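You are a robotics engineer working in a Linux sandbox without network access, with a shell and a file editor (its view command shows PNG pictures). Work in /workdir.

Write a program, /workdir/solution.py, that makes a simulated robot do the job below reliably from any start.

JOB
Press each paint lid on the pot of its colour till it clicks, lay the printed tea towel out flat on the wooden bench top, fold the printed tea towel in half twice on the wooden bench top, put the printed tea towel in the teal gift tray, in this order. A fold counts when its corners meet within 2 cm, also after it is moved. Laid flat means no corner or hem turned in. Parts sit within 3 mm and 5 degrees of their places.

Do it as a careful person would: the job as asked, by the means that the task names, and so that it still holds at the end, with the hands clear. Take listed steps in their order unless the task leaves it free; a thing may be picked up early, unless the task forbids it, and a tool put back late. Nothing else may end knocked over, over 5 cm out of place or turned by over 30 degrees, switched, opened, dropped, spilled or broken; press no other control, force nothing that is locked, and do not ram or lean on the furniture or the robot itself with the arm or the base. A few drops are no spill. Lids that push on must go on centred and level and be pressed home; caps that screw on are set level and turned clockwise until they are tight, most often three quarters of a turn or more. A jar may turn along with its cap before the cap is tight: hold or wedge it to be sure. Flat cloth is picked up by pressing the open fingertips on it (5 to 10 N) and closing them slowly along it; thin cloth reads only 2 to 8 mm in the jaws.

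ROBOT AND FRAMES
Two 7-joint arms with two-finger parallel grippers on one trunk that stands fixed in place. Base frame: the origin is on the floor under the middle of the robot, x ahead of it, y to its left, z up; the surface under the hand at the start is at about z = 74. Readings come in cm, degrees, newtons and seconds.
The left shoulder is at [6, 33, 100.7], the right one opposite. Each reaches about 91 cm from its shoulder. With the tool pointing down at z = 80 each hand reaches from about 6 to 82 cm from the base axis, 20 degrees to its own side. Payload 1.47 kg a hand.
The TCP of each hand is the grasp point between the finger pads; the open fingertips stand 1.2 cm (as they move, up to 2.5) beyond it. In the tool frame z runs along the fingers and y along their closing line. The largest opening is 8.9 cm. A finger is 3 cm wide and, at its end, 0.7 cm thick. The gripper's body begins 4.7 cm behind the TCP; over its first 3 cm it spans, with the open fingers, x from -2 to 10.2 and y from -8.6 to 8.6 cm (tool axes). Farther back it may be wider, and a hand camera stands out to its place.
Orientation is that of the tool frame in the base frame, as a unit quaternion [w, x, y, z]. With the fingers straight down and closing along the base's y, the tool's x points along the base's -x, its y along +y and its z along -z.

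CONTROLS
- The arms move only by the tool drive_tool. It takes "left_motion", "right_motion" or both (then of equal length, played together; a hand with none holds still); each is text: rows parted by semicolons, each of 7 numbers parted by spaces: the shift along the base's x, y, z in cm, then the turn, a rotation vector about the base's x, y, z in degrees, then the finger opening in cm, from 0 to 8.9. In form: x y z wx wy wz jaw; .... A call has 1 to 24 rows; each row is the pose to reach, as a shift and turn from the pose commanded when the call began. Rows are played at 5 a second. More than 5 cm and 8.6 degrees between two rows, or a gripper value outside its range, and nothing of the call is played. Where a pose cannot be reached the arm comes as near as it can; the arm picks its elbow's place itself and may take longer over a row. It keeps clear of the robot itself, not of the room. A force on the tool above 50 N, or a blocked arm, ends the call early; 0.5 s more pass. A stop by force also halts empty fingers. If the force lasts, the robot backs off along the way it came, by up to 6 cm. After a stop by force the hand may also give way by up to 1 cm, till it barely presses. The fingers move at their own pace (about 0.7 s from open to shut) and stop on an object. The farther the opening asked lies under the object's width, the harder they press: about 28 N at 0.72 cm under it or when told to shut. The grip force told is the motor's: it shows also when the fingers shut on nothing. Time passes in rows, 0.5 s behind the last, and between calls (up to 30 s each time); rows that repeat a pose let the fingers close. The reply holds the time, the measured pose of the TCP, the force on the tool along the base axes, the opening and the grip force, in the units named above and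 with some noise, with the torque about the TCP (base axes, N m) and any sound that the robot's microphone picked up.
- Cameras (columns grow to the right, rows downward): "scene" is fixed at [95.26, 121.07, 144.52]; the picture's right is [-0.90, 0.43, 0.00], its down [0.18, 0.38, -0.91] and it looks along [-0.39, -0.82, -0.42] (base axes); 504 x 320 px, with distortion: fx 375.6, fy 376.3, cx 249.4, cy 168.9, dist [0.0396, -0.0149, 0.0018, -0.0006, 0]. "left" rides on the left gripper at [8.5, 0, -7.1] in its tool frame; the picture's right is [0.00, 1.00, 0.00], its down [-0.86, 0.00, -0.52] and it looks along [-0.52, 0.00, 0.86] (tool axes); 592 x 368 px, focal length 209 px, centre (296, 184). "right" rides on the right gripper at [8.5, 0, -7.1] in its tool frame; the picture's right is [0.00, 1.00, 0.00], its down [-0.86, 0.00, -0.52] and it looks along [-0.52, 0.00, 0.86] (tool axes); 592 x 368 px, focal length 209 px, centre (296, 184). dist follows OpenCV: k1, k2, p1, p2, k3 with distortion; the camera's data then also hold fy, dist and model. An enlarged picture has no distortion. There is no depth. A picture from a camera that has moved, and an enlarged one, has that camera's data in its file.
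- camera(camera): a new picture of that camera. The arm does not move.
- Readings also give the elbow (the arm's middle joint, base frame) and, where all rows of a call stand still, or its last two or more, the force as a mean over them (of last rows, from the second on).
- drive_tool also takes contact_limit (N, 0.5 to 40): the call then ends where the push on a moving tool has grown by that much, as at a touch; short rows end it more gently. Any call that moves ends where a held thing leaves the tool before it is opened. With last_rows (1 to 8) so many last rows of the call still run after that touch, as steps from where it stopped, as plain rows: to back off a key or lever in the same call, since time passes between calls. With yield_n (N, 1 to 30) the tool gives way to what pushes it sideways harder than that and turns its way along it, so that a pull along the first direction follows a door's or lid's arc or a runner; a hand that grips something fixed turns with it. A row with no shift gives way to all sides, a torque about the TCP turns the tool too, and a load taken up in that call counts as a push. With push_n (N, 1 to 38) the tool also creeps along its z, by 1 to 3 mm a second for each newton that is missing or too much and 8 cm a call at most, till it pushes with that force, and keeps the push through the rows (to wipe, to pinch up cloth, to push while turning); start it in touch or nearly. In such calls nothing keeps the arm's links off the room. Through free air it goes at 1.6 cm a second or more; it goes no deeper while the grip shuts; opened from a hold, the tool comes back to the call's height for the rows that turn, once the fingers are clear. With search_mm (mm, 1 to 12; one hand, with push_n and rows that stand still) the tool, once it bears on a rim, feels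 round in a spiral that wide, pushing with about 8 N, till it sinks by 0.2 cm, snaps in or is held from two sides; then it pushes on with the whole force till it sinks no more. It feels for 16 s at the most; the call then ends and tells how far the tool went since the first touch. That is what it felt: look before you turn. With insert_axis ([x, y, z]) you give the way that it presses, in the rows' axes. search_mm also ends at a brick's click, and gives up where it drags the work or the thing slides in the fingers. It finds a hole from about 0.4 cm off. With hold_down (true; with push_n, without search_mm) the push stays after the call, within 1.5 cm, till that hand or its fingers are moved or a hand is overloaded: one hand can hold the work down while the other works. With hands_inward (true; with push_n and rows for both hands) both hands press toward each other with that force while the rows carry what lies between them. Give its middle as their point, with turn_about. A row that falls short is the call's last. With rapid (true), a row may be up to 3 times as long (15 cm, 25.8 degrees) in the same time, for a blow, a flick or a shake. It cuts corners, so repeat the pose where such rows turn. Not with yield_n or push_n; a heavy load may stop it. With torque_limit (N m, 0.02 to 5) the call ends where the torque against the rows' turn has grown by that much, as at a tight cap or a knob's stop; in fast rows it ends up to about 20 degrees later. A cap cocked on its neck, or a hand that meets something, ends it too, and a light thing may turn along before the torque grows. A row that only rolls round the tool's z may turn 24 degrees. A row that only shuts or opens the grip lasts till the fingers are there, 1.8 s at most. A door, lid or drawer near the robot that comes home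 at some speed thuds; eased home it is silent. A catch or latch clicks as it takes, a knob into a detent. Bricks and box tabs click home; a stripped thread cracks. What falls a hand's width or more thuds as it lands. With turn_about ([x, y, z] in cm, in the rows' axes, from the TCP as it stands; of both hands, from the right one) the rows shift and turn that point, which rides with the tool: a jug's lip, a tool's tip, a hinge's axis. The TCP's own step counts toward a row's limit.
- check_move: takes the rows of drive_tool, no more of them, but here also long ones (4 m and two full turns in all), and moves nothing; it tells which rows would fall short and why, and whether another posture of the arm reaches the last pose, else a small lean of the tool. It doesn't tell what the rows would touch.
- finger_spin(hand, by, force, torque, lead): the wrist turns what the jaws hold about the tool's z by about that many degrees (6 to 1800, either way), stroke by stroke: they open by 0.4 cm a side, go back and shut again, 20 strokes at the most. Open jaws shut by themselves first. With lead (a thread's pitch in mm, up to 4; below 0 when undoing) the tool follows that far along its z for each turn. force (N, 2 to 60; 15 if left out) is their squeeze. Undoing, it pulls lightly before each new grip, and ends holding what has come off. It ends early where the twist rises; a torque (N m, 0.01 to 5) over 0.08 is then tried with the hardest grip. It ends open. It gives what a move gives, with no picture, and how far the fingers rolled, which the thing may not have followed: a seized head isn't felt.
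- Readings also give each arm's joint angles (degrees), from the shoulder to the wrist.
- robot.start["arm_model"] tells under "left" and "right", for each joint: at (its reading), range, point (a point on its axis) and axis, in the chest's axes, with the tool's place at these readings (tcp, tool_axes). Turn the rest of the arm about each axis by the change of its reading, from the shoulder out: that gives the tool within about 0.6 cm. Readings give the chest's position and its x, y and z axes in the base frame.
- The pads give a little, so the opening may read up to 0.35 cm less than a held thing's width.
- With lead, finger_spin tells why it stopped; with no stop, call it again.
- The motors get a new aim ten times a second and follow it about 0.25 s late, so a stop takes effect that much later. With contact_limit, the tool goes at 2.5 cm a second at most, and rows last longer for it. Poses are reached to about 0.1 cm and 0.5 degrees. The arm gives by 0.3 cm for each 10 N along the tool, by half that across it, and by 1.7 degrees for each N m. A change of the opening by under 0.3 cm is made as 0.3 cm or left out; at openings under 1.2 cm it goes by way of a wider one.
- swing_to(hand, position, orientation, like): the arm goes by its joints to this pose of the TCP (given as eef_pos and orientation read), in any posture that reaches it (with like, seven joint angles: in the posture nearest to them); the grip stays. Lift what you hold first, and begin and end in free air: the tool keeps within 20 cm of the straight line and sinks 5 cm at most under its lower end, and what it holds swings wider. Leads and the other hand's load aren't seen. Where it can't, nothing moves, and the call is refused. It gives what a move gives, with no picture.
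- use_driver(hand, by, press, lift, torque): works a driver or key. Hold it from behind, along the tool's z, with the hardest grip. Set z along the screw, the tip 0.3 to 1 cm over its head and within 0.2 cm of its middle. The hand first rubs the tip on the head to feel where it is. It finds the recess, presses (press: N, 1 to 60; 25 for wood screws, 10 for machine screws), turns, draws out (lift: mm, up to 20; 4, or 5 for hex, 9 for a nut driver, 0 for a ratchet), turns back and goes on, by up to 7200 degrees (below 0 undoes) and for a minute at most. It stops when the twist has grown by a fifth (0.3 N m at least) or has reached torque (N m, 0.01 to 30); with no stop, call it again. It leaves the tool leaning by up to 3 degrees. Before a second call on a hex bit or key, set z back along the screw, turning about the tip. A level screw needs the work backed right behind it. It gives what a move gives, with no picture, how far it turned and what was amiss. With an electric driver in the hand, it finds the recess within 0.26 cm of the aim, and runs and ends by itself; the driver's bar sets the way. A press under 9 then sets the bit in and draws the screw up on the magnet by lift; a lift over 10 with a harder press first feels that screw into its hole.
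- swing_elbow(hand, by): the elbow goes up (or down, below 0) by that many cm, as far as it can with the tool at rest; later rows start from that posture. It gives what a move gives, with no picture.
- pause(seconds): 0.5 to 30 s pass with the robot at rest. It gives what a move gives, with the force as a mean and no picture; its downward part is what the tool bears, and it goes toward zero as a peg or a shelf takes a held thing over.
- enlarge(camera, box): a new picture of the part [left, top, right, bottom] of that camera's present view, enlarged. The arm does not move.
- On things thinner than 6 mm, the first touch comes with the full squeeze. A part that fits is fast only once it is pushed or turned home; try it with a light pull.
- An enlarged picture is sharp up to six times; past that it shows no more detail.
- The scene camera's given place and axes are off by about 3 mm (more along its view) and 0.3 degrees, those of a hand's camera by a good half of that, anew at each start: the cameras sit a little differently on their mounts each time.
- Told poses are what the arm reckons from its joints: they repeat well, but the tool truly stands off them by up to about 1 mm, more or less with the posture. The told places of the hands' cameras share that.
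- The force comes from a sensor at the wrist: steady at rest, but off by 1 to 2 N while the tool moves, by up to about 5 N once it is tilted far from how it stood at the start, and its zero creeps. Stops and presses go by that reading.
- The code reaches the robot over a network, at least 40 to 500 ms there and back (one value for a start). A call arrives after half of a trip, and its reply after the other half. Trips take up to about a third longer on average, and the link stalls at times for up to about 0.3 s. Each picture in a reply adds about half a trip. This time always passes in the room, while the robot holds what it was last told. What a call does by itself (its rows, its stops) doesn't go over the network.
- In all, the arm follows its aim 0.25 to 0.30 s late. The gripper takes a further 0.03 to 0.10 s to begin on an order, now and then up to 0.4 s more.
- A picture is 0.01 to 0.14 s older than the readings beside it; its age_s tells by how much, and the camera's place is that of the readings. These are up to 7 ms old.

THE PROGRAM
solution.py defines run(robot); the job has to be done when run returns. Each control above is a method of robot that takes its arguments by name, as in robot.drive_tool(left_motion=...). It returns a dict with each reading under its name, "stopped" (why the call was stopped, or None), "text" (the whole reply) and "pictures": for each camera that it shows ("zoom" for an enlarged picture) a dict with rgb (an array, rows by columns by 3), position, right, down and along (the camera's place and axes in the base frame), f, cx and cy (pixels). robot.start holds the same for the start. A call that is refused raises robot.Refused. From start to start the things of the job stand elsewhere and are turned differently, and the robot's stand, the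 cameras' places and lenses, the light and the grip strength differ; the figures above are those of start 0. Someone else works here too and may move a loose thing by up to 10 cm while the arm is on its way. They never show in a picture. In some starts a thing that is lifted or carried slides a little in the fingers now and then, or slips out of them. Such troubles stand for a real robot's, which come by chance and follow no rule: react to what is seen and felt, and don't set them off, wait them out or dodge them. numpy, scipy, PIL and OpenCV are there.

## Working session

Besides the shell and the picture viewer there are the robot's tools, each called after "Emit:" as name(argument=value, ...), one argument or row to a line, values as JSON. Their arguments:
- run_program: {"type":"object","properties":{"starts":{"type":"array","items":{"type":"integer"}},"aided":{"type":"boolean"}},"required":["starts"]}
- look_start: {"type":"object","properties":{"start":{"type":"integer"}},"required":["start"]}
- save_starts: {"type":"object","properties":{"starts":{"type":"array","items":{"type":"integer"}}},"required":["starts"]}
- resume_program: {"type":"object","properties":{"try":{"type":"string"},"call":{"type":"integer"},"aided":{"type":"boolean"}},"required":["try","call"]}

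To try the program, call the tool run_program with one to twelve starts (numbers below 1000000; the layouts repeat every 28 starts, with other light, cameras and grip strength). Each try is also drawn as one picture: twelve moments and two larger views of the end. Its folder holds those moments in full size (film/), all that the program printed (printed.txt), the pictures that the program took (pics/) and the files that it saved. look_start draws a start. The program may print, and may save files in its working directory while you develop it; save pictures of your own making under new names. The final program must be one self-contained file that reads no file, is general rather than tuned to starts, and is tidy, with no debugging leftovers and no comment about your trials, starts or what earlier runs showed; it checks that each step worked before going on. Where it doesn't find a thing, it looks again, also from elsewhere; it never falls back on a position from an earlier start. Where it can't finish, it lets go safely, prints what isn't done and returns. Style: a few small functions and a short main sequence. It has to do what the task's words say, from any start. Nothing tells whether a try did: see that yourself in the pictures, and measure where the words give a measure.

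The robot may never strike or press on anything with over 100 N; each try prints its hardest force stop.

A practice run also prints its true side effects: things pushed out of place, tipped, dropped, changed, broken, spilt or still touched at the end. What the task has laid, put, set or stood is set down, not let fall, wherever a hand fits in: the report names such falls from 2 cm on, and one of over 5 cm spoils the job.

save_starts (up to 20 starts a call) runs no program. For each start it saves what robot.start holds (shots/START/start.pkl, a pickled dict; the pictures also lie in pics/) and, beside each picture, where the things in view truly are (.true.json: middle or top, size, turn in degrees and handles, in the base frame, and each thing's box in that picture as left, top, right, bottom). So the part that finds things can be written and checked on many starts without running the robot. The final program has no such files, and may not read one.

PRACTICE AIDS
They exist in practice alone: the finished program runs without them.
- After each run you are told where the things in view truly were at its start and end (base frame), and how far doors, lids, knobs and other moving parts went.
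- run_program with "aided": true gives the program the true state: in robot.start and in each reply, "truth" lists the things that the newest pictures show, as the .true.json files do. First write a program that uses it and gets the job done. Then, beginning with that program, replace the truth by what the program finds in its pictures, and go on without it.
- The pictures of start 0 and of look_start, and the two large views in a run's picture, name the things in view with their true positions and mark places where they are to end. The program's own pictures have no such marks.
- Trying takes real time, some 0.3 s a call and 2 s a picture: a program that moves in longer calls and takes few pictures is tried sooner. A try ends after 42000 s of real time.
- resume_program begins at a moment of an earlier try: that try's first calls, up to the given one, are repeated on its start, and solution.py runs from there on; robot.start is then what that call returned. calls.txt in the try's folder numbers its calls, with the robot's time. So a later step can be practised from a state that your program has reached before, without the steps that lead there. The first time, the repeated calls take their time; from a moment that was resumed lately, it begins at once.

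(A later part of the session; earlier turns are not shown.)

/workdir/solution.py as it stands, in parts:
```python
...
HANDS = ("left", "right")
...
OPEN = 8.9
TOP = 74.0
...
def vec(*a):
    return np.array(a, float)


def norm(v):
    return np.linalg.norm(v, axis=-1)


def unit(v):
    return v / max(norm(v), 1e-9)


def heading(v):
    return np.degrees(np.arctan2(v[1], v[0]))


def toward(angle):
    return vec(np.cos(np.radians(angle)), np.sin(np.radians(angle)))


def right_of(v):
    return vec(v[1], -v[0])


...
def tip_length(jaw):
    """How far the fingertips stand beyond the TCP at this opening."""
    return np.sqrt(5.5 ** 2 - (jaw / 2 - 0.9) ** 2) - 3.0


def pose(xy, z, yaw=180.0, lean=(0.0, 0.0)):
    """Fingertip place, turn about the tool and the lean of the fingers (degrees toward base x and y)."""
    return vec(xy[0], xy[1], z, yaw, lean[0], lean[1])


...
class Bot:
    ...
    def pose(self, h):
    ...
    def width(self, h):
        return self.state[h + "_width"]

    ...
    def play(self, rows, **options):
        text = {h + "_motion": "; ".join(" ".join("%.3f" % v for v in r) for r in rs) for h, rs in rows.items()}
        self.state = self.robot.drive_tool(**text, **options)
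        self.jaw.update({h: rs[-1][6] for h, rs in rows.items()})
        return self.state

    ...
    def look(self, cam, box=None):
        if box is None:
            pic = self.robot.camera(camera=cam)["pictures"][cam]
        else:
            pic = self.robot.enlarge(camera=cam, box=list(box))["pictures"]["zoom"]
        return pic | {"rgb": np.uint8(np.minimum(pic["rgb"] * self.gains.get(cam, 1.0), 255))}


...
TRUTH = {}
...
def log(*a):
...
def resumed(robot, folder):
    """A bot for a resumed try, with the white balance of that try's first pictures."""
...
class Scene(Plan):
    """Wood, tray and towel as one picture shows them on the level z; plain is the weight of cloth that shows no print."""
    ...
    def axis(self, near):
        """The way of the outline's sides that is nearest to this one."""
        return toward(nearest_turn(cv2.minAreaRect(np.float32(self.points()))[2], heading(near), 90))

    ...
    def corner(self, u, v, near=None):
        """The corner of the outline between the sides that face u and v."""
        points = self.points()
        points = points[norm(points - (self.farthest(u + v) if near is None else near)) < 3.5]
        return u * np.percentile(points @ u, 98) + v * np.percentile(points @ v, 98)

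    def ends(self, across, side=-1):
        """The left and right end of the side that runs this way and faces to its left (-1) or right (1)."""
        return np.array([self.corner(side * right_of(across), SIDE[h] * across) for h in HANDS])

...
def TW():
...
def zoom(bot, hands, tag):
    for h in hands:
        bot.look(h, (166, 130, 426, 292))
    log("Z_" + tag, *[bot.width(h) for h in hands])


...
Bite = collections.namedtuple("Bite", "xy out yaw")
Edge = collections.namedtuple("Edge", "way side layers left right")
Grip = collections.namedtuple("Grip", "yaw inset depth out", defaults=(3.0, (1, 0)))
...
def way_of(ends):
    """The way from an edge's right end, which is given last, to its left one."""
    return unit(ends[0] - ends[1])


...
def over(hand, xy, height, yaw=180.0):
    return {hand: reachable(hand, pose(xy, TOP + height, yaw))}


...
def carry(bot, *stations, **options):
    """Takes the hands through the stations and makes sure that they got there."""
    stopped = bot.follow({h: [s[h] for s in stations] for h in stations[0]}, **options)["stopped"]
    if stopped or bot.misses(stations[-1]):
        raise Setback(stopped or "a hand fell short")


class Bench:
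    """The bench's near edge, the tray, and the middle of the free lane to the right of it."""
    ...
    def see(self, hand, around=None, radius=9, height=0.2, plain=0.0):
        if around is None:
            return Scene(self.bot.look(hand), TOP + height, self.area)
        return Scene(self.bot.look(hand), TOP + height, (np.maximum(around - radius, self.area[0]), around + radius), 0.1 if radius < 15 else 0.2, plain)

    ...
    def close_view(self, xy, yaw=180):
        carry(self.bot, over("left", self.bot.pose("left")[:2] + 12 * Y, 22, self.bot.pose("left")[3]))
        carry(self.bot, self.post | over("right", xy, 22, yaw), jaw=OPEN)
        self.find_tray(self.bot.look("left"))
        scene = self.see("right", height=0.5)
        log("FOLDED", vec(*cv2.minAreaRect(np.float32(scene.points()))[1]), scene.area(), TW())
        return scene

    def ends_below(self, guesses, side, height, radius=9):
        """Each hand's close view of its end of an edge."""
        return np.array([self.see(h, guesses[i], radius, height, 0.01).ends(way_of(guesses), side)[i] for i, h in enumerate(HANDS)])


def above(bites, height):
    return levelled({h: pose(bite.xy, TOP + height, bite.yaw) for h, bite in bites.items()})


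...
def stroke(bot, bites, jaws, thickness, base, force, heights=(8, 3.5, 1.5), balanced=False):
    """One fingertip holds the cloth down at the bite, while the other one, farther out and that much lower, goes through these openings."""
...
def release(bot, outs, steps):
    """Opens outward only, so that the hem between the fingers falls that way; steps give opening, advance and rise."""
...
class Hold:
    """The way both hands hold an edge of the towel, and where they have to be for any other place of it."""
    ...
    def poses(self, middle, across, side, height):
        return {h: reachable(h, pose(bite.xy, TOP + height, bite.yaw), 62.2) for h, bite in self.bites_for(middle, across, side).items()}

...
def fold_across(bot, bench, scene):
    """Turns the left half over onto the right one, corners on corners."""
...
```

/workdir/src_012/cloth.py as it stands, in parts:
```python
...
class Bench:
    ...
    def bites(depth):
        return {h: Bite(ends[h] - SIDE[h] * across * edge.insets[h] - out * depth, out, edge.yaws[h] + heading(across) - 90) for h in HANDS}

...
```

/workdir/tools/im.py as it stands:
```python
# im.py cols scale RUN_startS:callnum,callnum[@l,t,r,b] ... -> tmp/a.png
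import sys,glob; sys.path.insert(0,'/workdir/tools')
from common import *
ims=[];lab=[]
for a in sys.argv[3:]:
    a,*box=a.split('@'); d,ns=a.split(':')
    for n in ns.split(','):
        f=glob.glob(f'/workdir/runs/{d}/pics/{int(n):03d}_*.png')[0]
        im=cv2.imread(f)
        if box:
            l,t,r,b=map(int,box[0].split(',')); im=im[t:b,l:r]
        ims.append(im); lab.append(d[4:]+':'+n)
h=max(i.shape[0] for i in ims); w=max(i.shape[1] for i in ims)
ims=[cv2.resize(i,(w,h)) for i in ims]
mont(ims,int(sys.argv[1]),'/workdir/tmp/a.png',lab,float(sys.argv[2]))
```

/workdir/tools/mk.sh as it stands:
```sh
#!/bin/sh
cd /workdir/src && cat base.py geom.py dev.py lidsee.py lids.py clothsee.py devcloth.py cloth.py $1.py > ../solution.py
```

```bash
cd /workdir
cat > src/e25.py <<'E'

ORDER = [3, 0, 1, 2]
SPINE = Edge(0, -1, 4, Grip(270, 3.0, 1.8), Grip(270, 3.0, 1.8))


def layers():
    return np.array(TRUTH["printed tea towel"]["own_corners"])[ORDER]


def state(bot, tag, tray=True, box=None):
    bot.look("left", box)
    c = layers()
    r = c - (*c[:, :2].mean(0), 74 + 0.4 * tray)
    r = r[:, [1, 0, 2]] if tray else r * (1, -1, 1)
    log("STATE %-8s" % tag, " ".join("(%4.1f %4.1f %4.1f)" % tuple(p) for p in r), "xy %.1f 3d %.1f" % (norm((c[:, None] - c)[..., :2]).max(), norm(c[:, None] - c).max()),
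        "dx", c[:, 0] - bot.pose("left")[0], "hand", bot.pose("left")[[0, 2]] - (0, 74.4))


def lift_spine(bot, bench, scene, edge):
    hold = Hold(edge, scene.ends(scene.axis(toward(edge.way)), edge.side))
    carry(bot, above(hold.bites, 12), jaw=OPEN)
    carry(bot, above({h: bite._replace(xy=bite.xy + 2 * bite.out) for h, bite in hold.bites.items()}, 10), jaw=OPEN)
    hold = Hold(edge, bench.ends_below(hold.ends, edge.side, 1.3))
    hold.opening = edge.right.depth + 1.7
    log("ENDS", 4, *hold.ends, TW())
    base = 0.4 * (edge.way != 0)
    stroke(bot, hold.bites, (*np.arange(hold.opening, 1.3, -0.5), 0), 0.43, base, 10, (5.5, 3, 1.5))
    zoom(bot, ["left"], "shut")
    log("HELD", *[bot.width(h) for h in HANDS])
    return hold


def land(bot, bench, hold, path):
    across = bench.tray_way
    far = right_of(across)
    start, angle = hold.ends.mean(0), heading(way_of(hold.ends))
    way = (0, 0, 3), (0, 0, 11), (0, 0.05, 17), (0.1, 0.3, 21), (0.5, 0.7, 22), (1, 1, 22)
    middle = lambda a: bench.tray + far * (a - hold.edge.right.depth) - 0.5 * across
    carry(bot, *(hold.poses(start + (middle(path[0][0]) - start) * gone, toward(angle + (90 - angle) * turned), -1, z) for gone, turned, z in way), step=3.5)
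    state(bot, "hung")
    for a, h in path:
        carry(bot, hold.poses(middle(a), across, -1, h + 0.4), step=1.5)
        state(bot, "%.1f/%.1f" % (a, h))
    release(bot, {h: -far for h in HANDS}, ((1.3, 0, 0), (2, 0, 0.3), (2, 0, 1.5), (2, 0, 3.2)))
    carry(bot, hold.poses(middle(a), across, -1, 10))
    state(bot, "laid")
    carry(bot, over("right", bot.pose("right")[:2] - 8 * Y, 16, bot.pose("right")[3]))
    carry(bot, over("left", bench.tray + (2, 4), 22, 270) | over("right", (bench.edge + 20, bench.tray[1] - 45), 24, 270), jaw=OPEN)
    state(bot, "intray")
    return Scene(bot.look("left"), TOP + 0.9, (bench.tray - 18, bench.tray + 18), 0.1)


PATH = (9, 17.3), (4.9, 15), (6.7, 13.4), (5.2, 12), (1.7, 9), (-1.3, 6), (-3.9, 3), (-5.1, 0.7)


def run(robot):
    try:
        bot = resumed(robot, "042_start552")
        bench = Bench(bot)
        scene = fold_across(bot, bench, bench.close_view(vec(46, -8)))
        state(bot, "bench", False)
        scene = land(bot, bench, lift_spine(bot, bench, scene, SPINE), PATH)
        scene = land(bot, bench, lift_spine(bot, bench, scene, SPINE._replace(way=90)), PATH)
    except Exception:
        log(_tb.format_exc())
E
tools/mk.sh e25; python -c "import ast;ast.parse(open('solution.py').read())"
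```

```text
(no output)
```

Emit:
resume_program(
  try="042_start552",
  call=131,
  aided=true,
)

```text
start 552: the program ran to its end; ended at 345 s after 78 calls; force stops 1, the hardest at 70 N; side effects: towel tray is still touched; picture: runs/048_start552/film.png
truly, at the start (base frame, cm): red paint lid middle [38.6, -46.7, 75.5], turned 157.0 degrees; yellow paint lid middle [27.2, -64.2, 74.6], turned 158.0 degrees; green paint lid middle [45.4, -44.8, 75.3], turned 11.0 degrees; blue paint lid middle [43.3, -54.0, 75.5], turned 9.0 degrees; orange paint lid middle [26.3, -47.2, 75.3], turned -168.0 degrees; black paint lid middle [23.5, -57.1, 74.6], turned -3.0 degrees; printed tea towel middle [62.5, 30.0, 76.0], its own corners [[67.8, 36.0, 74.1], [60.4, 36.1, 74.1], [64.1, 31.7, 74.8], [66.2, 35.6, 75.3]], 21% lying open; wooden bench top top [62.3, -12.8, 74.0], turned 90.0 degrees; towel tray top [34.6, 30.4, 74.4], turned -91.0 degrees; teal gift tray middle [34.6, 30.4, 75.7], turned -91.0 degrees; lid board middle [36.3, -49.8, 74.4], turned -90.0 degrees; paint set middle [55.3, -48.8, 76.1], turned -90.0 degrees
truly, at the end (base frame, cm): red paint lid middle [38.6, -46.7, 75.5], turned 157.0 degrees; yellow paint lid middle [27.2, -64.2, 74.6], turned 158.0 degrees; green paint lid middle [45.4, -44.8, 75.3], turned 11.0 degrees; blue paint lid middle [43.3, -54.0, 75.5], turned 9.0 degrees; orange paint lid middle [26.3, -47.2, 75.3], turned -168.0 degrees; black paint lid middle [23.5, -57.1, 74.6], turned -3.0 degrees; printed tea towel middle [37.2, 26.2, 75.9], its own corners [[50.1, 21.4, 74.1], [49.6, 21.1, 74.6], [43.6, 41.4, 75.5], [43.2, 39.2, 74.5]], 28% lying open; wooden bench top top [62.3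, -12.8, 74.0], turned 90.0 degrees; towel tray top [34.6, 30.4, 74.4], turned -91.0 degrees; teal gift tray middle [34.6, 30.4, 75.7], turned -91.0 degrees
```

```bash
cd /workdir; grep -vE "PIC|LOAD" runs/048_start552/log.txt | cut -c1-260 | tail -70
```

```text
#23 [114] t=280.2  l n=7 [58.83, -12.01, 74.92, 184.47, 0.11, 0.23] F[-0.2, -0.5, 1.2] w0.32 j7=56 | r n=7 [38.87, -13.7, 74.85, 184.7, 0.24, -0.33] F[0.8, 0.3, 0.7] w0.65 j7=24 |   
SLID [-4.04, -4.07] TW (59.4 -15.1 0.2) (59.8 -11.9 3.7) (60.1 -11.8 0.9) (59.2 -15.0 0.1) xy 3.4 xyz 4.8 open 0.26 top 3.7
Z_down 0.32 0.65
DOWN [58.83, -12.01, 74.92] [38.87, -13.7, 74.85] TW (59.4 -15.1 0.2) (59.8 -11.9 3.7) (60.2 -11.8 0.9) (59.2 -15.0 0.1) xy 3.4 xyz 4.8 open 0.26 top 3.7
#28 [135] t=283.5  l n=7 [58.99, -13.73, 78.17, 184.59, 0.11, 0.23] F[0.1, -0.3, -0.1] w3.40 j7=55 | r n=7 [39.07, -15.38, 78.04, 184.81, 0.36, -0.33] F[-0.2, 0.0, -0.1] w3.36 j7=24 |   
LOOSE TW (59.7 -15.3 0.2) (60.2 -15.5 0.8) (60.1 -12.4 2.1) (59.6 -15.2 0.1) xy 3.1 xyz 3.5 open 0.27 top 2.7
#29 [138] t=285.2  l n=2 [58.65, -9.89, 76.02, 184.93, 0.06, -4.13] F[-0.1, -0.2, -0.1] w1.27 j7=56 | r n=2 [38.71, -11.55, 76.03, 184.59, 0.38, -3.77] F[-0.4, 0.0, -0.1] w1.27 j7=33 |   
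#30 [145] t=286.9  l n=4 [58.77, -9.87, 74.64, 184.24, 0.73, -4.1] F[0.0, -0.3, 1.5] w1.27 j7=56 | r n=4 [38.8, -11.45, 74.63, 184.47, -0.07, -4.13] F[-0.2, -0.4, 0.9] w1.27 j7=31 |   
#31 [151] t=287.9  l n=1 [58.79, -9.89, 74.59, 184.36, 0.73, -4.1] F[-0.5, 0.3, 3.4] w1.27 j7=56 | r n=1 [38.81, -11.43, 74.59, 184.59, 0.05, -4.01] F[-0.2, 0.0, 2.3] w1.27 j7=31 |   
PRESS
#32 [174] t=291.2  l n=10 [58.99, -12.09, 74.25, 184.36, 0.39, -1.25] F[-0.6, 0.4, 3.8] w5.69 j7=56 | r n=10 [38.95, -13.71, 74.16, 184.59, 0.06, -1.49] F[-0.3, 0.4, 1.8] w5.80 j7=24 |   
#33 [178] t=292.3  l n=2 [58.97, -12.18, 77.11, 184.36, 0.39, -1.25] F[0.0, -0.1, -0.3] w6.19 j7=56 | r n=2 [38.97, -13.78, 77.15, 184.59, 0.17, -1.37] F[-0.3, 0.4, -0.1] w6.19 j7=26 |   
#34 [179] t=294.3  l n=2 [58.86, -11.93, 83.95, 184.93, 1.33, -1.55] F[0.2, -0.3, -0.3] w6.19 j7=56 | r n=2 [38.91, -13.62, 83.98, 184.7, -0.23, -0.01] F[-0.1, 0.0, 0.0] w6.19 j7=28 |   
#35 [181] t=295.9  l n=4 [58.83, 0.01, 96.06, 185.04, 0.35, -0.1] F[0.1, -0.2, -0.1] w6.19 j7=47 |   
#36 [182] t=298.5  l n=9 [47.97, 32.47, 115.94, 179.54, -0.23, 0.23] F[0.4, 0.3, -0.5] w8.88 j7=-2 | r n=9 [48.6, -7.36, 95.98, 180.34, -0.23, -0.0] F[-0.1, 0.1, -0.3] w8.88 j7=29 |   
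TRAYSEEN [34.42, 30.39] [30.12, 22.62] 88.6 [34.6, 30.4, 74.4] -91.0
FOLDED [26.22, 18.57] 466.8 TW (59.9 -15.2 0.2) (60.4 -15.5 0.6) (60.7 -14.2 1.0) (59.8 -15.1 0.1) xy 1.3 xyz 1.6 open 0.27 top 2.7
STATE bench    (-0.4  0.1  0.1) (-0.3  0.2  0.2) ( 0.2  0.5  0.6) ( 0.5 -0.8  1.0) xy 1.3 3d 1.6 dx [11.83, 11.93, 12.43, 12.73] hand [47.97, 41.54]
#40 [186] t=302.4  l n=10 [56.38, 0.21, 85.92, 186.42, -0.01, 0.11] F[-0.2, -0.4, -0.6] w8.88 j7=52 | r n=10 [36.59, -1.88, 85.99, 185.96, -0.23, -0.01] F[-0.1, 0.2, -0.1] w8.88 j7=39 |   
#41 [187] t=303.4  l n=1 [56.19, 2.37, 84.08, 186.19, 0.11, 0.12] F[0.4, 0.3, -0.2] w8.88 j7=51 | r n=1 [36.37, 0.14, 83.98, 185.96, 0.58, -0.2] F[-0.2, 0.2, -0.3] w8.88 j7=41 |   
ENDS 4 [59.71, 2.28] [34.33, -0.59] TW (59.9 -15.2 0.2) (60.4 -15.5 0.6) (60.7 -14.2 1.0) (59.8 -15.1 0.1) xy 1.3 xyz 1.6 open 0.27 top 2.7
#44 [192] t=306.2  l n=3 [56.77, 1.83, 75.89, 186.44, 0.75, -7.2] F[0.3, -0.3, -0.1] w3.48 j7=50 | r n=3 [37.33, -0.27, 75.86, 186.66, 0.73, -6.62] F[-0.6, 0.0, 0.1] w3.48 j7=44 |   
#45 [198] t=307.7  l n=4 [56.76, 1.81, 74.31, 186.44, 0.75, -7.2] F[0.0, -0.1, 0.2] w3.48 j7=50 | r n=4 [37.34, -0.36, 74.32, 186.2, 0.63, -7.31] F[-0.1, 0.3, 1.2] w3.48 j7=45 |   
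#46 [201] t=308.6  l n=1 [56.77, 1.79, 74.28, 186.44, 0.86, -7.19] F[-1.0, 0.2, 6.0] w3.52 j7=50 | r n=1 [37.33, -0.26, 74.24, 186.32, 0.74, -7.19] F[-2.3, -0.7, 7.4] w3.55 j7=45 |   
PRESS
#47 [212] t=310.6  l n=6 [57.01, 0.09, 74.38, 186.44, 1.03, -8.1] F[-1.1, 1.2, 5.0] w0.40 j7=51 | r n=6 [37.69, -1.77, 74.53, 186.55, 0.91, -7.87] F[0.3, 1.9, 6.6] w0.72 j7=44 |   
Z_shut 0.4
HELD 0.4 0.72
#49 [247] t=315.6  l n=20 [43.32, 39.47, 95.76, 270.08, -0.16, -0.16] F[0.6, -1.0, 0.5] w0.20 j7=76 | r n=20 [43.28, 19.61, 95.59, 269.84, 0.16, -0.0] F[-0.1, 0.8, -0.3] w0.36 j7=-35 |   
STATE hung     ( 7.6 -2.3  4.0) (-8.9  2.0 -0.3) (-9.5  2.1 -0.3) (10.7 -2.0  7.0) xy 20.6 3d 21.9 dx [1.98, 6.28, 6.38, 2.28] hand [43.32, 21.36]
#51 [257] t=317.2  l n=3 [43.59, 39.46, 91.61, 268.54, 0.0, 0.0] F[0.5, -0.5, -0.7] w0.20 j7=75 | r n=3 [43.17, 19.97, 91.71, 268.7, 0.16, -0.0] F[-0.1, 0.4, 0.1] w0.36 j7=-34 |   
STATE 9.0/17.3 ( 8.6 -2.4  0.7) (-9.8  2.5 -0.3) (-10.2  3.0  0.0) (11.4 -3.1  3.0) xy 22.4 3d 22.6 dx [1.61, 6.51, 7.01, 0.91] hand [43.59, 17.21]
#53 [269] t=319.2  l n=4 [39.62, 39.61, 89.41, 268.54, 0.0, 0.0] F[0.4, -0.4, -0.3] w0.20 j7=72 | r n=4 [39.06, 19.95, 89.34, 268.7, 0.0, 0.0] F[0.0, 0.4, -0.2] w0.36 j7=-30 |   
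STATE 4.9/15.0 ( 8.7 -3.3  0.1) (-9.9  2.8 -0.3) (-10.4  3.2  0.0) (11.5 -2.8  2.0) xy 22.7 3d 22.8 dx [4.48, 10.58, 10.98, 4.98] hand [39.62, 15.01]
#55 [278] t=320.6  l n=2 [41.33, 39.43, 87.8, 268.54, -0.16, 0.0] F[0.1, -0.2, -0.3] w0.20 j7=74 | r n=2 [40.89, 20.0, 87.86, 268.06, 0.16, -0.0] F[-0.5, 0.2, -0.1] w0.36 j7=-31 |   
STATE 6.7/13.4 ( 8.8 -3.4  0.4) (-9.8  2.8 -0.3) (-10.2  3.3  0.0) (11.1 -2.6  0.1) xy 22.1 3d 22.1 dx [2.67, 8.87, 9.37, 3.47] hand [41.33, 13.4]
#57 [289] t=322.2  l n=2 [39.84, 39.52, 86.38, 268.54, -0.16, 0.0] F[0.3, -0.2, -0.3] w0.20 j7=73 | r n=2 [39.29, 19.99, 86.32, 268.54, -0.0, -0.16] F[-0.2, 0.1, 0.1] w0.36 j7=-30 |   
STATE 5.2/12.0 ( 8.7 -3.7  0.3) (-9.7  2.9 -0.3) (-10.2  3.5  0.0) (11.1 -2.8  0.9) xy 22.2 3d 22.2 dx [4.16, 10.76, 11.36, 5.06] hand [39.84, 11.98]
#59 [300] t=324.0  l n=4 [36.3, 39.67, 83.4, 268.54, -0.16, 0.0] F[0.2, -0.2, -0.1] w0.20 j7=71 | r n=4 [35.92, 20.1, 83.41, 268.87, 0.0, 0.0] F[-0.2, 0.3, 0.0] w0.36 j7=-29 |   
STATE 1.7/9.0  ( 8.5 -4.1  0.1) (-9.7  3.2 -0.3) (-10.0  3.8 -0.1) (11.1 -3.1  1.3) xy 22.2 3d 22.2 dx [7.5, 14.8, 15.4, 8.5] hand [36.3, 9.0]
#61 [310] t=325.6  l n=3 [33.37, 39.67, 80.46, 268.54, 0.65, -0.01] F[0.2, -0.4, -0.2] w0.20 j7=69 | r n=3 [32.85, 20.17, 80.39, 268.87, -0.08, -0.08] F[-0.5, 0.4, 0.0] w0.36 j7=-26 |   
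STATE -1.3/6.0 ( 8.4 -4.1  0.1) (-9.7  3.3 -0.3) (-9.8  3.8 -0.2) (11.1 -3.0  1.4) xy 22.0 3d 22.0 dx [10.33, 17.73, 18.23, 11.43] hand [33.37, 6.06]
#63 [321] t=327.3  l n=3 [30.71, 39.72, 77.35, 269.03, -0.32, 0.0] F[0.3, -0.3, -0.1] w0.20 j7=68 | r n=3 [30.3, 20.19, 77.47, 268.22, -0.08, -0.08] F[0.1, 0.4, -0.3] w0.36 j7=-23 |   
STATE -3.9/3.0 ( 8.5 -3.5  0.1) (-9.6  3.2 -0.3) (-10.0  3.1 -0.2) (11.0 -2.6  1.2) xy 21.8 3d 21.8 dx [12.99, 19.69, 19.59, 13.89] hand [30.71, 2.95]
#65 [331] t=328.7  l n=2 [29.67, 39.85, 75.33, 268.54, 0.16, -0.0] F[0.4, -0.6, 5.9] w0.20 j7=67 | r n=2 [29.19, 20.52, 75.54, 268.87, 0.33, 0.32] F[1.4, 1.2, 5.8] w0.40 j7=-22 |   
STATE -5.1/0.7 ( 8.5 -3.3  0.1) (-9.6  3.3 -0.3) (-9.9  2.9  0.2) (11.0 -3.0  1.1) xy 21.7 3d 21.7 dx [14.03, 20.63, 20.23, 14.33] hand [29.67, 0.93]
#67 [342] t=330.5  l n=4 [28.53, 39.91, 78.37, 268.54, 0.24, -0.08] F[0.2, -0.3, -0.3] w2.04 j7=66 | r n=4 [27.98, 20.24, 78.2, 268.87, -0.32, 0.33] F[-0.3, 0.0, -0.3] w2.04 j7=-21 |   
#68 [343] t=331.8  l n=2 [29.54, 39.78, 83.92, 268.54, -0.32, 0.0] F[0.1, -0.1, -0.2] w2.04 j7=67 | r n=2 [29.14, 20.24, 84.02, 268.87, 0.08, -0.08] F[-0.4, 0.3, -0.1] w2.04 j7=-22 |   
STATE laid     ( 8.5 -3.4  0.1) (-9.4  3.5 -0.3) (-9.6  3.0  0.2) (10.6 -3.0  1.1) xy 21.2 3d 21.2 dx [13.66, 20.56, 20.06, 14.06] hand [29.54, 9.52]
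#70 [345] t=333.6  r n=3 [29.09, 12.24, 90.03, 268.87, 0.08, -0.08] F[-0.2, 0.1, 0.1] w2.04 j7=-25 |   
#71 [347] t=336.5  l n=7 [36.42, 34.41, 96.0, 270.16, 0.24, -0.08] F[0.1, -0.3, -0.2] w8.83 j7=78 | r n=7 [41.8, -14.42, 97.99, 269.6, -0.08, -0.24] F[-0.2, 0.0, -0.1] w8.88 j7=-57 |   
STATE intray   ( 8.5 -3.4  0.1) (-9.4  3.5 -0.3) (-9.6  3.0  0.2) (10.6 -3.0  1.1) xy 21.2 3d 21.2 dx [6.78, 13.68, 13.18, 7.18] hand [36.42, 21.6]
#74 [350] t=340.5  l n=9 [28.75, 38.81, 86.02, 270.08, -0.16, 0.16] F[0.2, 0.0, 0.1] w8.83 j7=69 | r n=9 [28.98, 19.24, 86.08, 270.16, 0.08, 0.08] F[-0.2, -0.1, -0.1] w8.88 j7=-24 |   
#75 [351] t=342.2  l n=1 [26.75, 38.81, 83.96, 270.81, 0.24, -0.08] F[0.2, -0.2, -0.2] w8.83 j7=69 | r n=1 [26.85, 19.55, 83.97, 270.65, 0.08, 0.08] F[-0.2, 0.0, 0.0] w8.88 j7=-22 |   
ENDS 4 [26.77, 41.67] [27.65, 17.07] TW (50.1 21.3 0.1) (49.6 21.1 0.6) (43.6 41.4 1.5) (43.2 39.2 0.5) xy 21.2 xyz 21.2 open 0.28 top 5.7
#78 [356] t=345.4  l n=3 [26.98, 38.62, 77.1, 272.11, 6.64, 0.28] F[0.3, -0.1, 0.4] w3.55 j7=116 | r n=3 [27.55, 20.04, 76.85, 272.52, 6.98, -0.01] F[-1.1, -0.5, -0.3] w3.48 j7=-16 |  stopped in row 3 (left hand): the force on the tool passed its limit at 70 N
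Traceback (most recent call last):
  File "solution.py", line 1438, in run
    scene = land(bot, bench, lift_spine(bot, bench, scene, SPINE._replace(way=90)), PATH)
                             ~~~~~~~~~~^^^^^^^^^^^^^^^^^^^^^^^^^^^^^^^^^^^^^^^^^^^
  File "solution.py", line 1402, in lift_spine
    stroke(bot, hold.bites, (*np.arange(hold.opening, 1.3, -0.5), 0), 0.43, base, 10, (5.5, 3, 1.5))
    ~~~~~~^^^^^^^^^^^^^^^^^^^^^^^^^^^^^^^^^^^^^^^^^^^^^^^^^^^^^^^^^^^^^^^^^^^^^^^^^^^^^^^^^^^^^^^^^^
  File "solution.py", line 934, in stroke
    carry(bot, *({h: reachable(h, raised(p, z), 64.2) for h, p in at(jaws[0]).items()} for z in heights), jaw=jaws[0])
    ~~~~~^^^^^^^^^^^^^^^^^^^^^^^^^^^^^^^^^^^^^^^^^^^^^^^^^^^^^^^^^^^^^^^^^^^^^^^^^^^^^^^^^^^^^^^^^^^^^^^^^^^^^^^^^^^^^
  File "solution.py", line 840, in carry
    raise Setback(stopped or "a hand fell short")
<run_path>.Setback: stopped in row 3 (left hand): the force on the tool passed its limit at 70 N (the readings are from after the stop); the commanded pose is now the measured one
```

View /workdir/runs/048_start552/film.png

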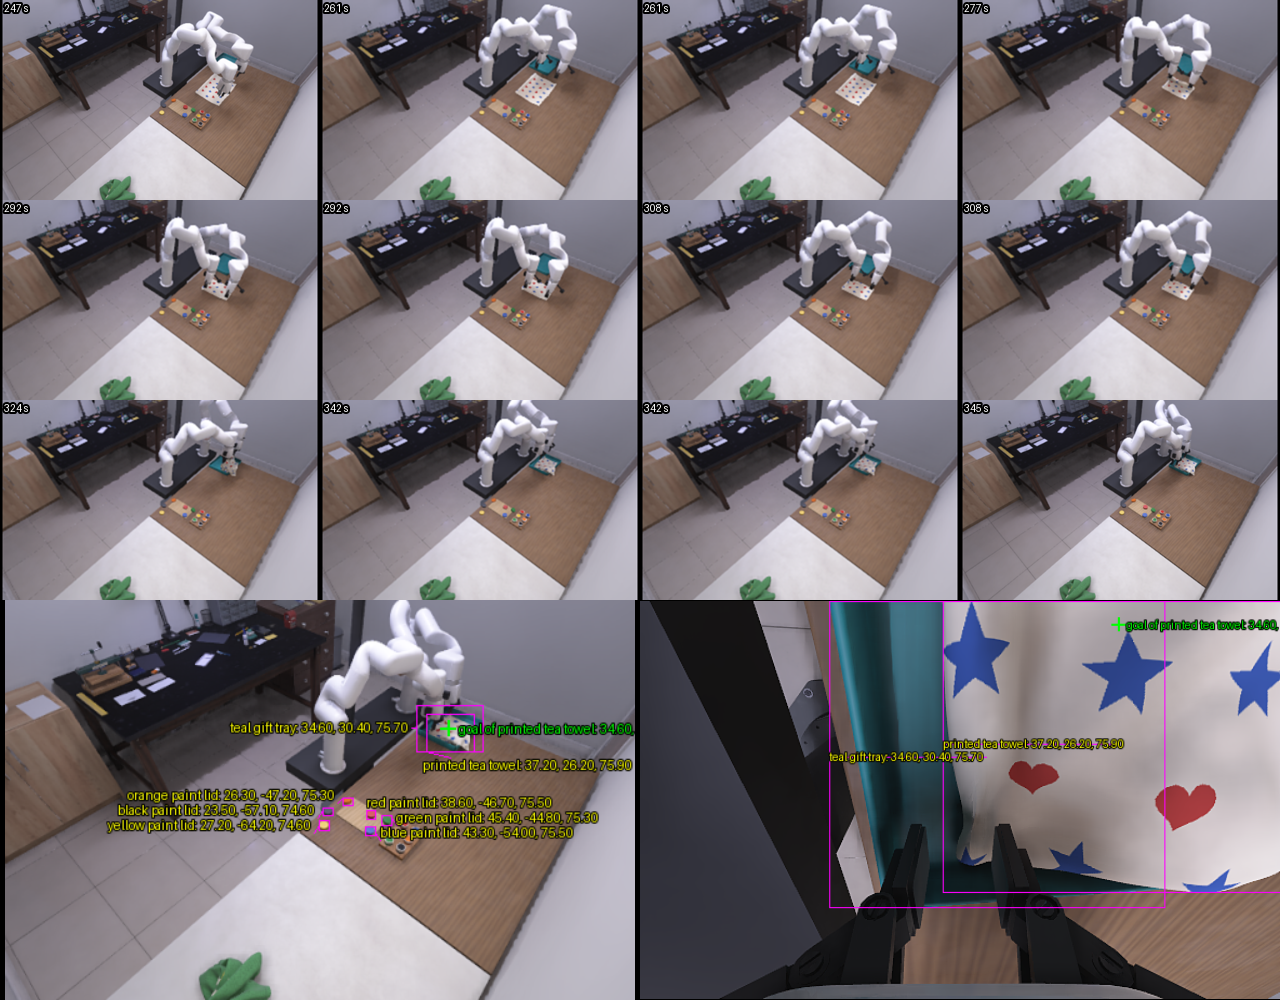

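```bash
cd /workdir
cat > src/e26.py <<'E'

ORDER = [3, 0, 1, 2]


def layers():
    return np.array(TRUTH["printed tea towel"]["own_corners"])[ORDER]


def state(bot, tag, tray=False, box=None, cam="right"):
    bot.look(cam, box)
    c = layers()
    r = c - (*c[:, :2].mean(0), 74 + 0.4 * tray)
    r = r[:, [1, 0, 2]] if tray else r * (1, -1, 1)
    log("STATE %-8s" % tag, " ".join("(%4.1f %4.1f %4.1f)" % tuple(p) for p in r), "xy %.1f 3d %.1f" % (norm((c[:, None] - c)[..., :2]).max(), norm(c[:, None] - c).max()),
        "rel", c[:, :2].mean(0) - bot.pose("left")[:2], "z", bot.pose("left")[2] - 74, "w", bot.width("left"))


def take_apex(bot, bench, scene, depth):
    along = scene.axis(X)
    apex = scene.corner(-along, -right_of(along))
    inward = unit(along + right_of(along))
    yaw = heading(inward) + 180
    carry(bot, over("right", (bench.edge + 8, -32), 14, 60), jaw=OPEN)
    carry(bot, over("left", apex + 2 * inward, 11, yaw), jaw=OPEN)
    apex = bench.see("left", apex, 9, 1.3, 0.01).corner(-along, -right_of(along))
    bite = Bite(apex + inward * depth, np.zeros(2), yaw)
    stroke(bot, {"left": bite}, (*np.arange(8.8, 1.3, -0.75), 0), 0, 0, 6, (5.5, 3, 1.5))
    zoom(bot, ["left"], "shut")
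    state(bot, "shut")
    return apex, along, bite


def lay(bot, bench, apex, along, bite, goal, way, path, floor, tray):
    turn = heading(way) - heading(along)
    back = toward(heading(way) - 36)
    end = goal + toward(heading(way) - 45) * norm(bite.xy - apex)
    old = toward(heading(along) - 36)
    carry(bot, *(over("left", bite.xy + old * d, z, bite.yaw) for d, z in ((0, 2), (2, 8), (8, 17), (17, 27), (22, 32))), step=3)
    carry(bot, over("left", end + back * path[0][0], path[0][1] + floor, bite.yaw + turn), step=3)
    state(bot, "hung", tray)
    for d, z in path[1:]:
        carry(bot, over("left", end + back * d, z + floor, bite.yaw + turn), step=2.5)
        state(bot, "%.0f/%.0f" % (d, z), tray)
    bot.play({"left": [[0, 0, tip_length(j) - 2.45 + 0.05, 0, 0, 0, j] for j in (1.3, 2.5, 4)] + [[0, 0, z, 0, 0, 0, 4] for z in (2, 6)]})
    carry(bot, over("left", end + back * 14, 22, 180), jaw=OPEN)
    state(bot, "laid", tray, cam="left")
    return bench.see("left", height=0.5)


def run(robot):
    try:
        bot = resumed(robot, "042_start552")
        bench = Bench(bot)
        scene = fold_across(bot, bench, bench.close_view(vec(46, -8)))
        state(bot, "bench", False)
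        goal = vec(35, 2)
        drag = (38, 31), (28, 26), (18, 18), (8, 10), (3, 4), (0, 0.3)
        scene = lay(bot, bench, *take_apex(bot, bench, scene, 2.0), goal, X, drag, 0, False)
        way = bench.tray_way
        scene = lay(bot, bench, *take_apex(bot, bench, scene, 2.0), bench.tray - 12.5 * way - 9 * right_of(way), way, drag, 0.4, True)
    except Exception:
        log(_tb.format_exc())
E
tools/mk.sh e26; python -c "import ast;ast.parse(open('solution.py').read())"
```

```text
(no output)
```

Emit:
resume_program(
  try="042_start552",
  call=131,
  aided=true,
)

```text
start 552: the program ran to its end; ended at 379 s after 92 calls; force stops 0; side effects: none; picture: runs/049_start552/film.png
truly, at the start (base frame, cm): red paint lid middle [38.6, -46.7, 75.5], turned 157.0 degrees; yellow paint lid middle [27.2, -64.2, 74.6], turned 158.0 degrees; green paint lid middle [45.4, -44.8, 75.3], turned 11.0 degrees; blue paint lid middle [43.3, -54.0, 75.5], turned 9.0 degrees; orange paint lid middle [26.3, -47.2, 75.3], turned -168.0 degrees; black paint lid middle [23.5, -57.1, 74.6], turned -3.0 degrees; printed tea towel middle [62.5, 30.0, 76.0], its own corners [[67.8, 36.0, 74.1], [60.4, 36.1, 74.1], [64.1, 31.7, 74.8], [66.2, 35.6, 75.3]], 21% lying open; wooden bench top top [62.3, -12.8, 74.0], turned 90.0 degrees; towel tray top [34.6, 30.4, 74.4], turned -91.0 degrees; teal gift tray middle [34.6, 30.4, 75.7], turned -91.0 degrees; lid board middle [36.3, -49.8, 74.4], turned -90.0 degrees; paint set middle [55.3, -48.8, 76.1], turned -90.0 degrees
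truly, at the end (base frame, cm): red paint lid middle [38.6, -46.7, 75.5], turned 157.0 degrees; yellow paint lid middle [27.2, -64.2, 74.6], turned 158.0 degrees; green paint lid middle [45.4, -44.8, 75.3], turned 11.0 degrees; blue paint lid middle [43.3, -54.0, 75.5], turned 9.0 degrees; orange paint lid middle [26.3, -47.2, 75.3], turned -168.0 degrees; black paint lid middle [23.5, -57.1, 74.6], turned -3.0 degrees; printed tea towel middle [33.3, 28.9, 76.2], its own corners [[38.2, 42.7, 74.5], [39.2, 41.5, 75.3], [34.1, 42.5, 75.2], [37.4, 40.2, 74.5]], 19% lying open; wooden bench top top [62.3, -12.8, 74.0], turned 90.0 degrees; towel tray top [34.5, 30.4, 74.4], turned -91.0 degrees; teal gift tray middle [34.5, 30.4, 75.7], turned -91.0 degrees; lid board middle [36.3, -49.8, 74.4], turned -90.0 degrees; paint set middle [55.3, -48.8, 76.1], turned -90.0 degrees
```

```bash
cd /workdir; grep -E "STATE|Error|Setback|stopped|File|SLID" runs/049_start552/log.txt | cut -c1-220; grep PIC runs/049_start552/log.txt | cut -c1-30 | tail -32 | tr '\n' ' '
```

```text
SLID [-4.04, -4.16] TW (59.4 -15.1 0.3) (59.9 -11.8 3.7) (60.1 -11.8 0.9) (59.3 -15.0 0.1) xy 3.4 xyz 4.9 open 0.26 top 3.7
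STATE bench    (-0.4  0.1  0.1) (-0.2  0.2  0.2) ( 0.1  0.5  0.7) ( 0.4 -0.9  1.8) xy 1.4 3d 2.1 rel [11.83, -47.18] z 41.96 w 8.88
STATE shut     (-0.4  0.2  0.1) (-0.3  0.3  0.2) ( 0.2  0.6  0.7) ( 0.5 -1.0  1.8) xy 1.6 3d 2.3 rel [22.94, -13.76] z 0.03 w 0.43
STATE hung     (-2.6 -3.9  9.2) (-1.0  0.1 10.2) ( 1.0  2.3 11.6) ( 2.6  1.5 12.9) xy 7.5 3d 8.4 rel [6.19, -4.6] z 30.99 w 0.43
STATE 28/26    (-2.2 -3.2  3.1) (-0.8 -0.2  3.7) ( 0.7  2.0  4.9) ( 2.2  1.4  6.0) xy 6.4 3d 7.1 rel [6.25, -4.55] z 26.04 w 0.43
STATE 18/18    (-2.3 -3.3  0.8) (-1.3 -1.1  0.1) ( 1.1  2.4  0.1) ( 2.6  1.9  0.2) xy 7.1 3d 7.2 rel [10.53, -5.45] z 17.97 w 0.43
STATE 8/10     (-1.7 -4.1  0.5) (-1.0 -1.2  0.1) ( 0.8  2.8  0.1) ( 1.8  2.5  0.4) xy 7.5 3d 7.5 rel [17.6, -11.61] z 10.01 w 0.43
STATE 3/4      (-1.0 -4.4  0.7) (-0.6 -1.2  0.1) ( 0.2  2.8  0.1) ( 1.4  2.8  0.9) xy 7.6 3d 7.6 rel [19.41, -13.84] z 4.05 w 0.43
STATE 0/0      (-0.8 -4.2  0.3) (-0.2 -1.0  0.1) ( 0.0  2.5  0.2) ( 1.0  2.7  1.5) xy 7.1 3d 7.2 rel [20.22, -13.3] z 0.31 w 0.43
STATE laid     (-0.9 -4.2  0.2) (-0.3 -1.0  0.1) ( 0.1  2.6  0.1) ( 1.1  2.8  1.3) xy 7.3 3d 7.4 rel [8.93, -5.22] z 21.94 w 8.88
STATE shut     (-1.1 -4.1  1.1) ( 0.5 -0.1  0.1) (-0.2  2.2  0.3) ( 0.8  2.0  1.6) xy 6.4 3d 6.4 rel [19.08, -12.62] z 0.31 w 1.15
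STATE hung     (-0.8 -2.4  9.0) (-0.3  0.7  8.0) ( 0.1  2.7  9.0) ( 1.0 -1.1 11.7) xy 5.2 3d 5.2 rel [3.5, 7.98] z 31.38 w 0.53
STATE 28/26    (-1.1 -1.9  3.8) (-0.1  0.6  3.2) ( 0.1  2.7  4.3) ( 1.0 -1.4  6.8) xy 4.8 3d 4.9 rel [4.43, 8.52] z 26.45 w 0.53
STATE 18/18    (-0.9 -0.4  2.0) ( 0.2  0.0 -1.3) ( 0.2  2.1 -0.4) ( 0.6 -1.9  1.3) xy 4.0 3d 4.4 rel [5.79, 13.74] z 18.32 w 0.53
STATE 8/10     (-1.7 -2.0  0.4) ( 1.3  1.9  3.3) (-0.4  2.8  3.6) ( 0.7 -2.6  3.8) xy 5.5 3d 5.9 rel [10.2, 18.94] z 10.45 w 0.53
STATE 3/4      (-1.5  0.2  0.1) ( 1.0  1.0  0.1) (-0.3  2.0  1.0) ( 0.7 -3.3  1.0) xy 5.4 3d 5.4 rel [10.69, 21.76] z 4.46 w 0.53
STATE 0/0      (-1.5  0.2  0.1) ( 1.0  1.0  0.1) (-0.3  2.0  1.0) ( 0.7 -3.2  1.0) xy 5.3 3d 5.3 rel [10.68, 22.24] z 0.79 w 0.53
STATE laid     (-1.5  0.2  0.1) ( 1.0  1.0  0.1) (-0.2  2.0  0.9) ( 0.8 -3.1  0.8) xy 5.2 3d 5.2 rel [2.28, 11.1] z 22.03 w 8.88
#19 [71] PIC 8 right [166, 130 #21 [93] PIC 9 left [[59.7, -1 #22 [96] PIC 10 right [[59.7,  #24 [112] PIC 11 left [[59.4,  #25 [114] PIC 12 right [[59.4, #26 [117] PIC 13 left [166, 13 #27 [119] PIC 14 right [166, 1 #38 [177] PIC 15 left [[59.7,  #39 [178] PIC 16 right [[59.7, #40 [178] PIC 17 right [[59.7, #43 [184] PIC 18 left [[59.7,  #48 [210] PIC 19 left [166, 13 #49 [213] PIC 20 right [[59.1, #52 [254] PIC 21 right [[72.3, #54 [265] PIC 22 right [[64.5, #56 [277] PIC 23 right [[60.2, #58 [290] PIC 24 right [[59.5, #60 [299] PIC 25 right [[57.7, #62 [306] PIC 26 right [[56.4, #65 [316] PIC 27 left [[56.4,  #66 [316] PIC 28 left [[56.4,  #69 [319] PIC 29 left [[56.4,  #74 [357] PIC 30 left [166, 13 #75 [359] PIC 31 right [[56.8, #78 [446] PIC 32 right [[53.7, #80 [465] PIC 33 right [[48.5, #82 [485] PIC 34 right [[43.2, #84 [504] PIC 35 right [[43.4, #86 [521] PIC 36 right [[40.0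, #88 [537] PIC 37 right [[38.2, #91 [560] PIC 38 left [[38.2,  #92 [561] PIC 39 left [[38.2,  
```

```bash
cd /workdir; ls runs/049_start552/pics/*.png | sed 's/.*\///' | tr '\n' ' '; python tools/im.py 3 0.75 049_start552:39,43,48,52,54,56,58,62,65
```

```text
165_left.png 168_left.png 169_right.png 172_left.png 173_right.png 179_zoom.png 181_left.png 182_zoom.png 183_zoom.png 186_left.png 187_right.png 189_left.png 190_right.png 191_zoom.png 192_zoom.png 204_left.png 205_right.png 206_right.png 210_left.png 215_zoom.png 216_right.png 219_right.png 222_right.png 224_right.png 226_right.png 228_right.png 230_right.png 233_left.png 234_left.png 237_left.png 243_zoom.png 244_right.png 247_right.png 250_right.png 252_right.png 254_right.png 256_right.png 258_right.png 261_left.png 262_left.png Traceback (most recent call last):
  File "/workdir/tools/im.py", line 8, in <module>
    f=glob.glob(f'/workdir/runs/{d}/pics/{int(n):03d}_*.png')[0]
      ~~~~~~~~~~~~~~~~~~~~~~~~~~~~~~~~~~~~~~~~~~~~~~~~~~~~~~~^^^
IndexError: list index out of range
```

View /workdir/tmp/a.png

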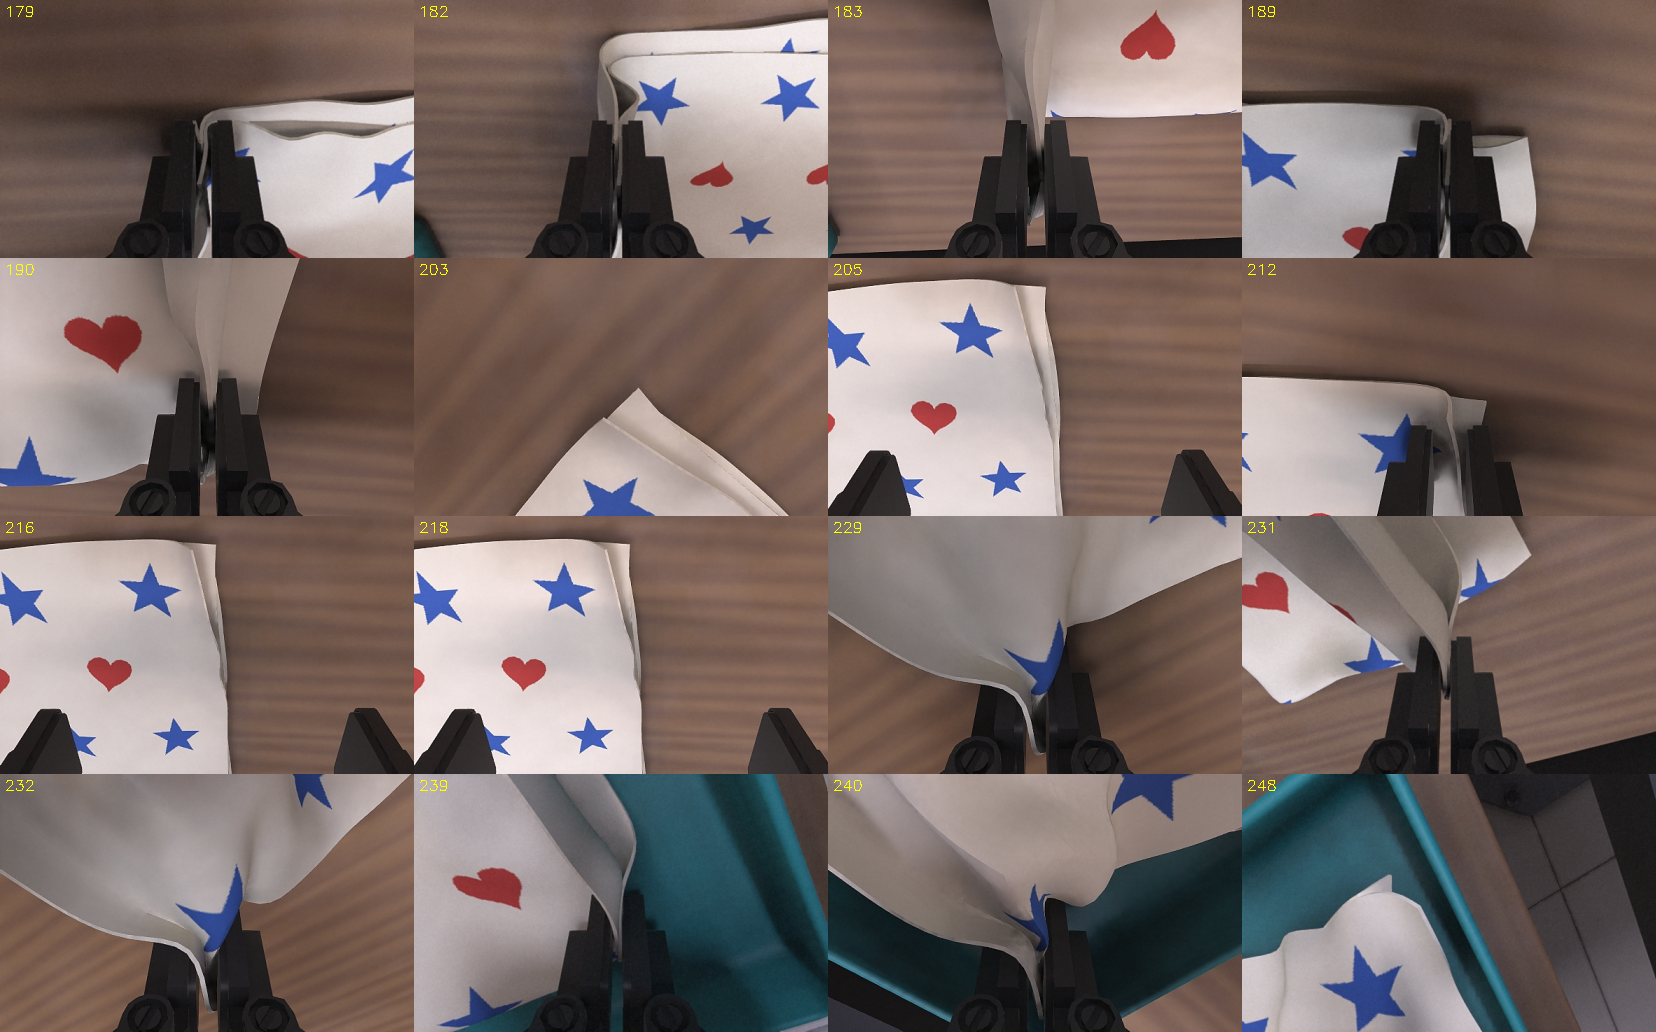

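```bash
cd /workdir; python tools/im.py 3 0.75 049_start552:206,210,215,219,222,224,226,230,233
```

```text
(no output)
```

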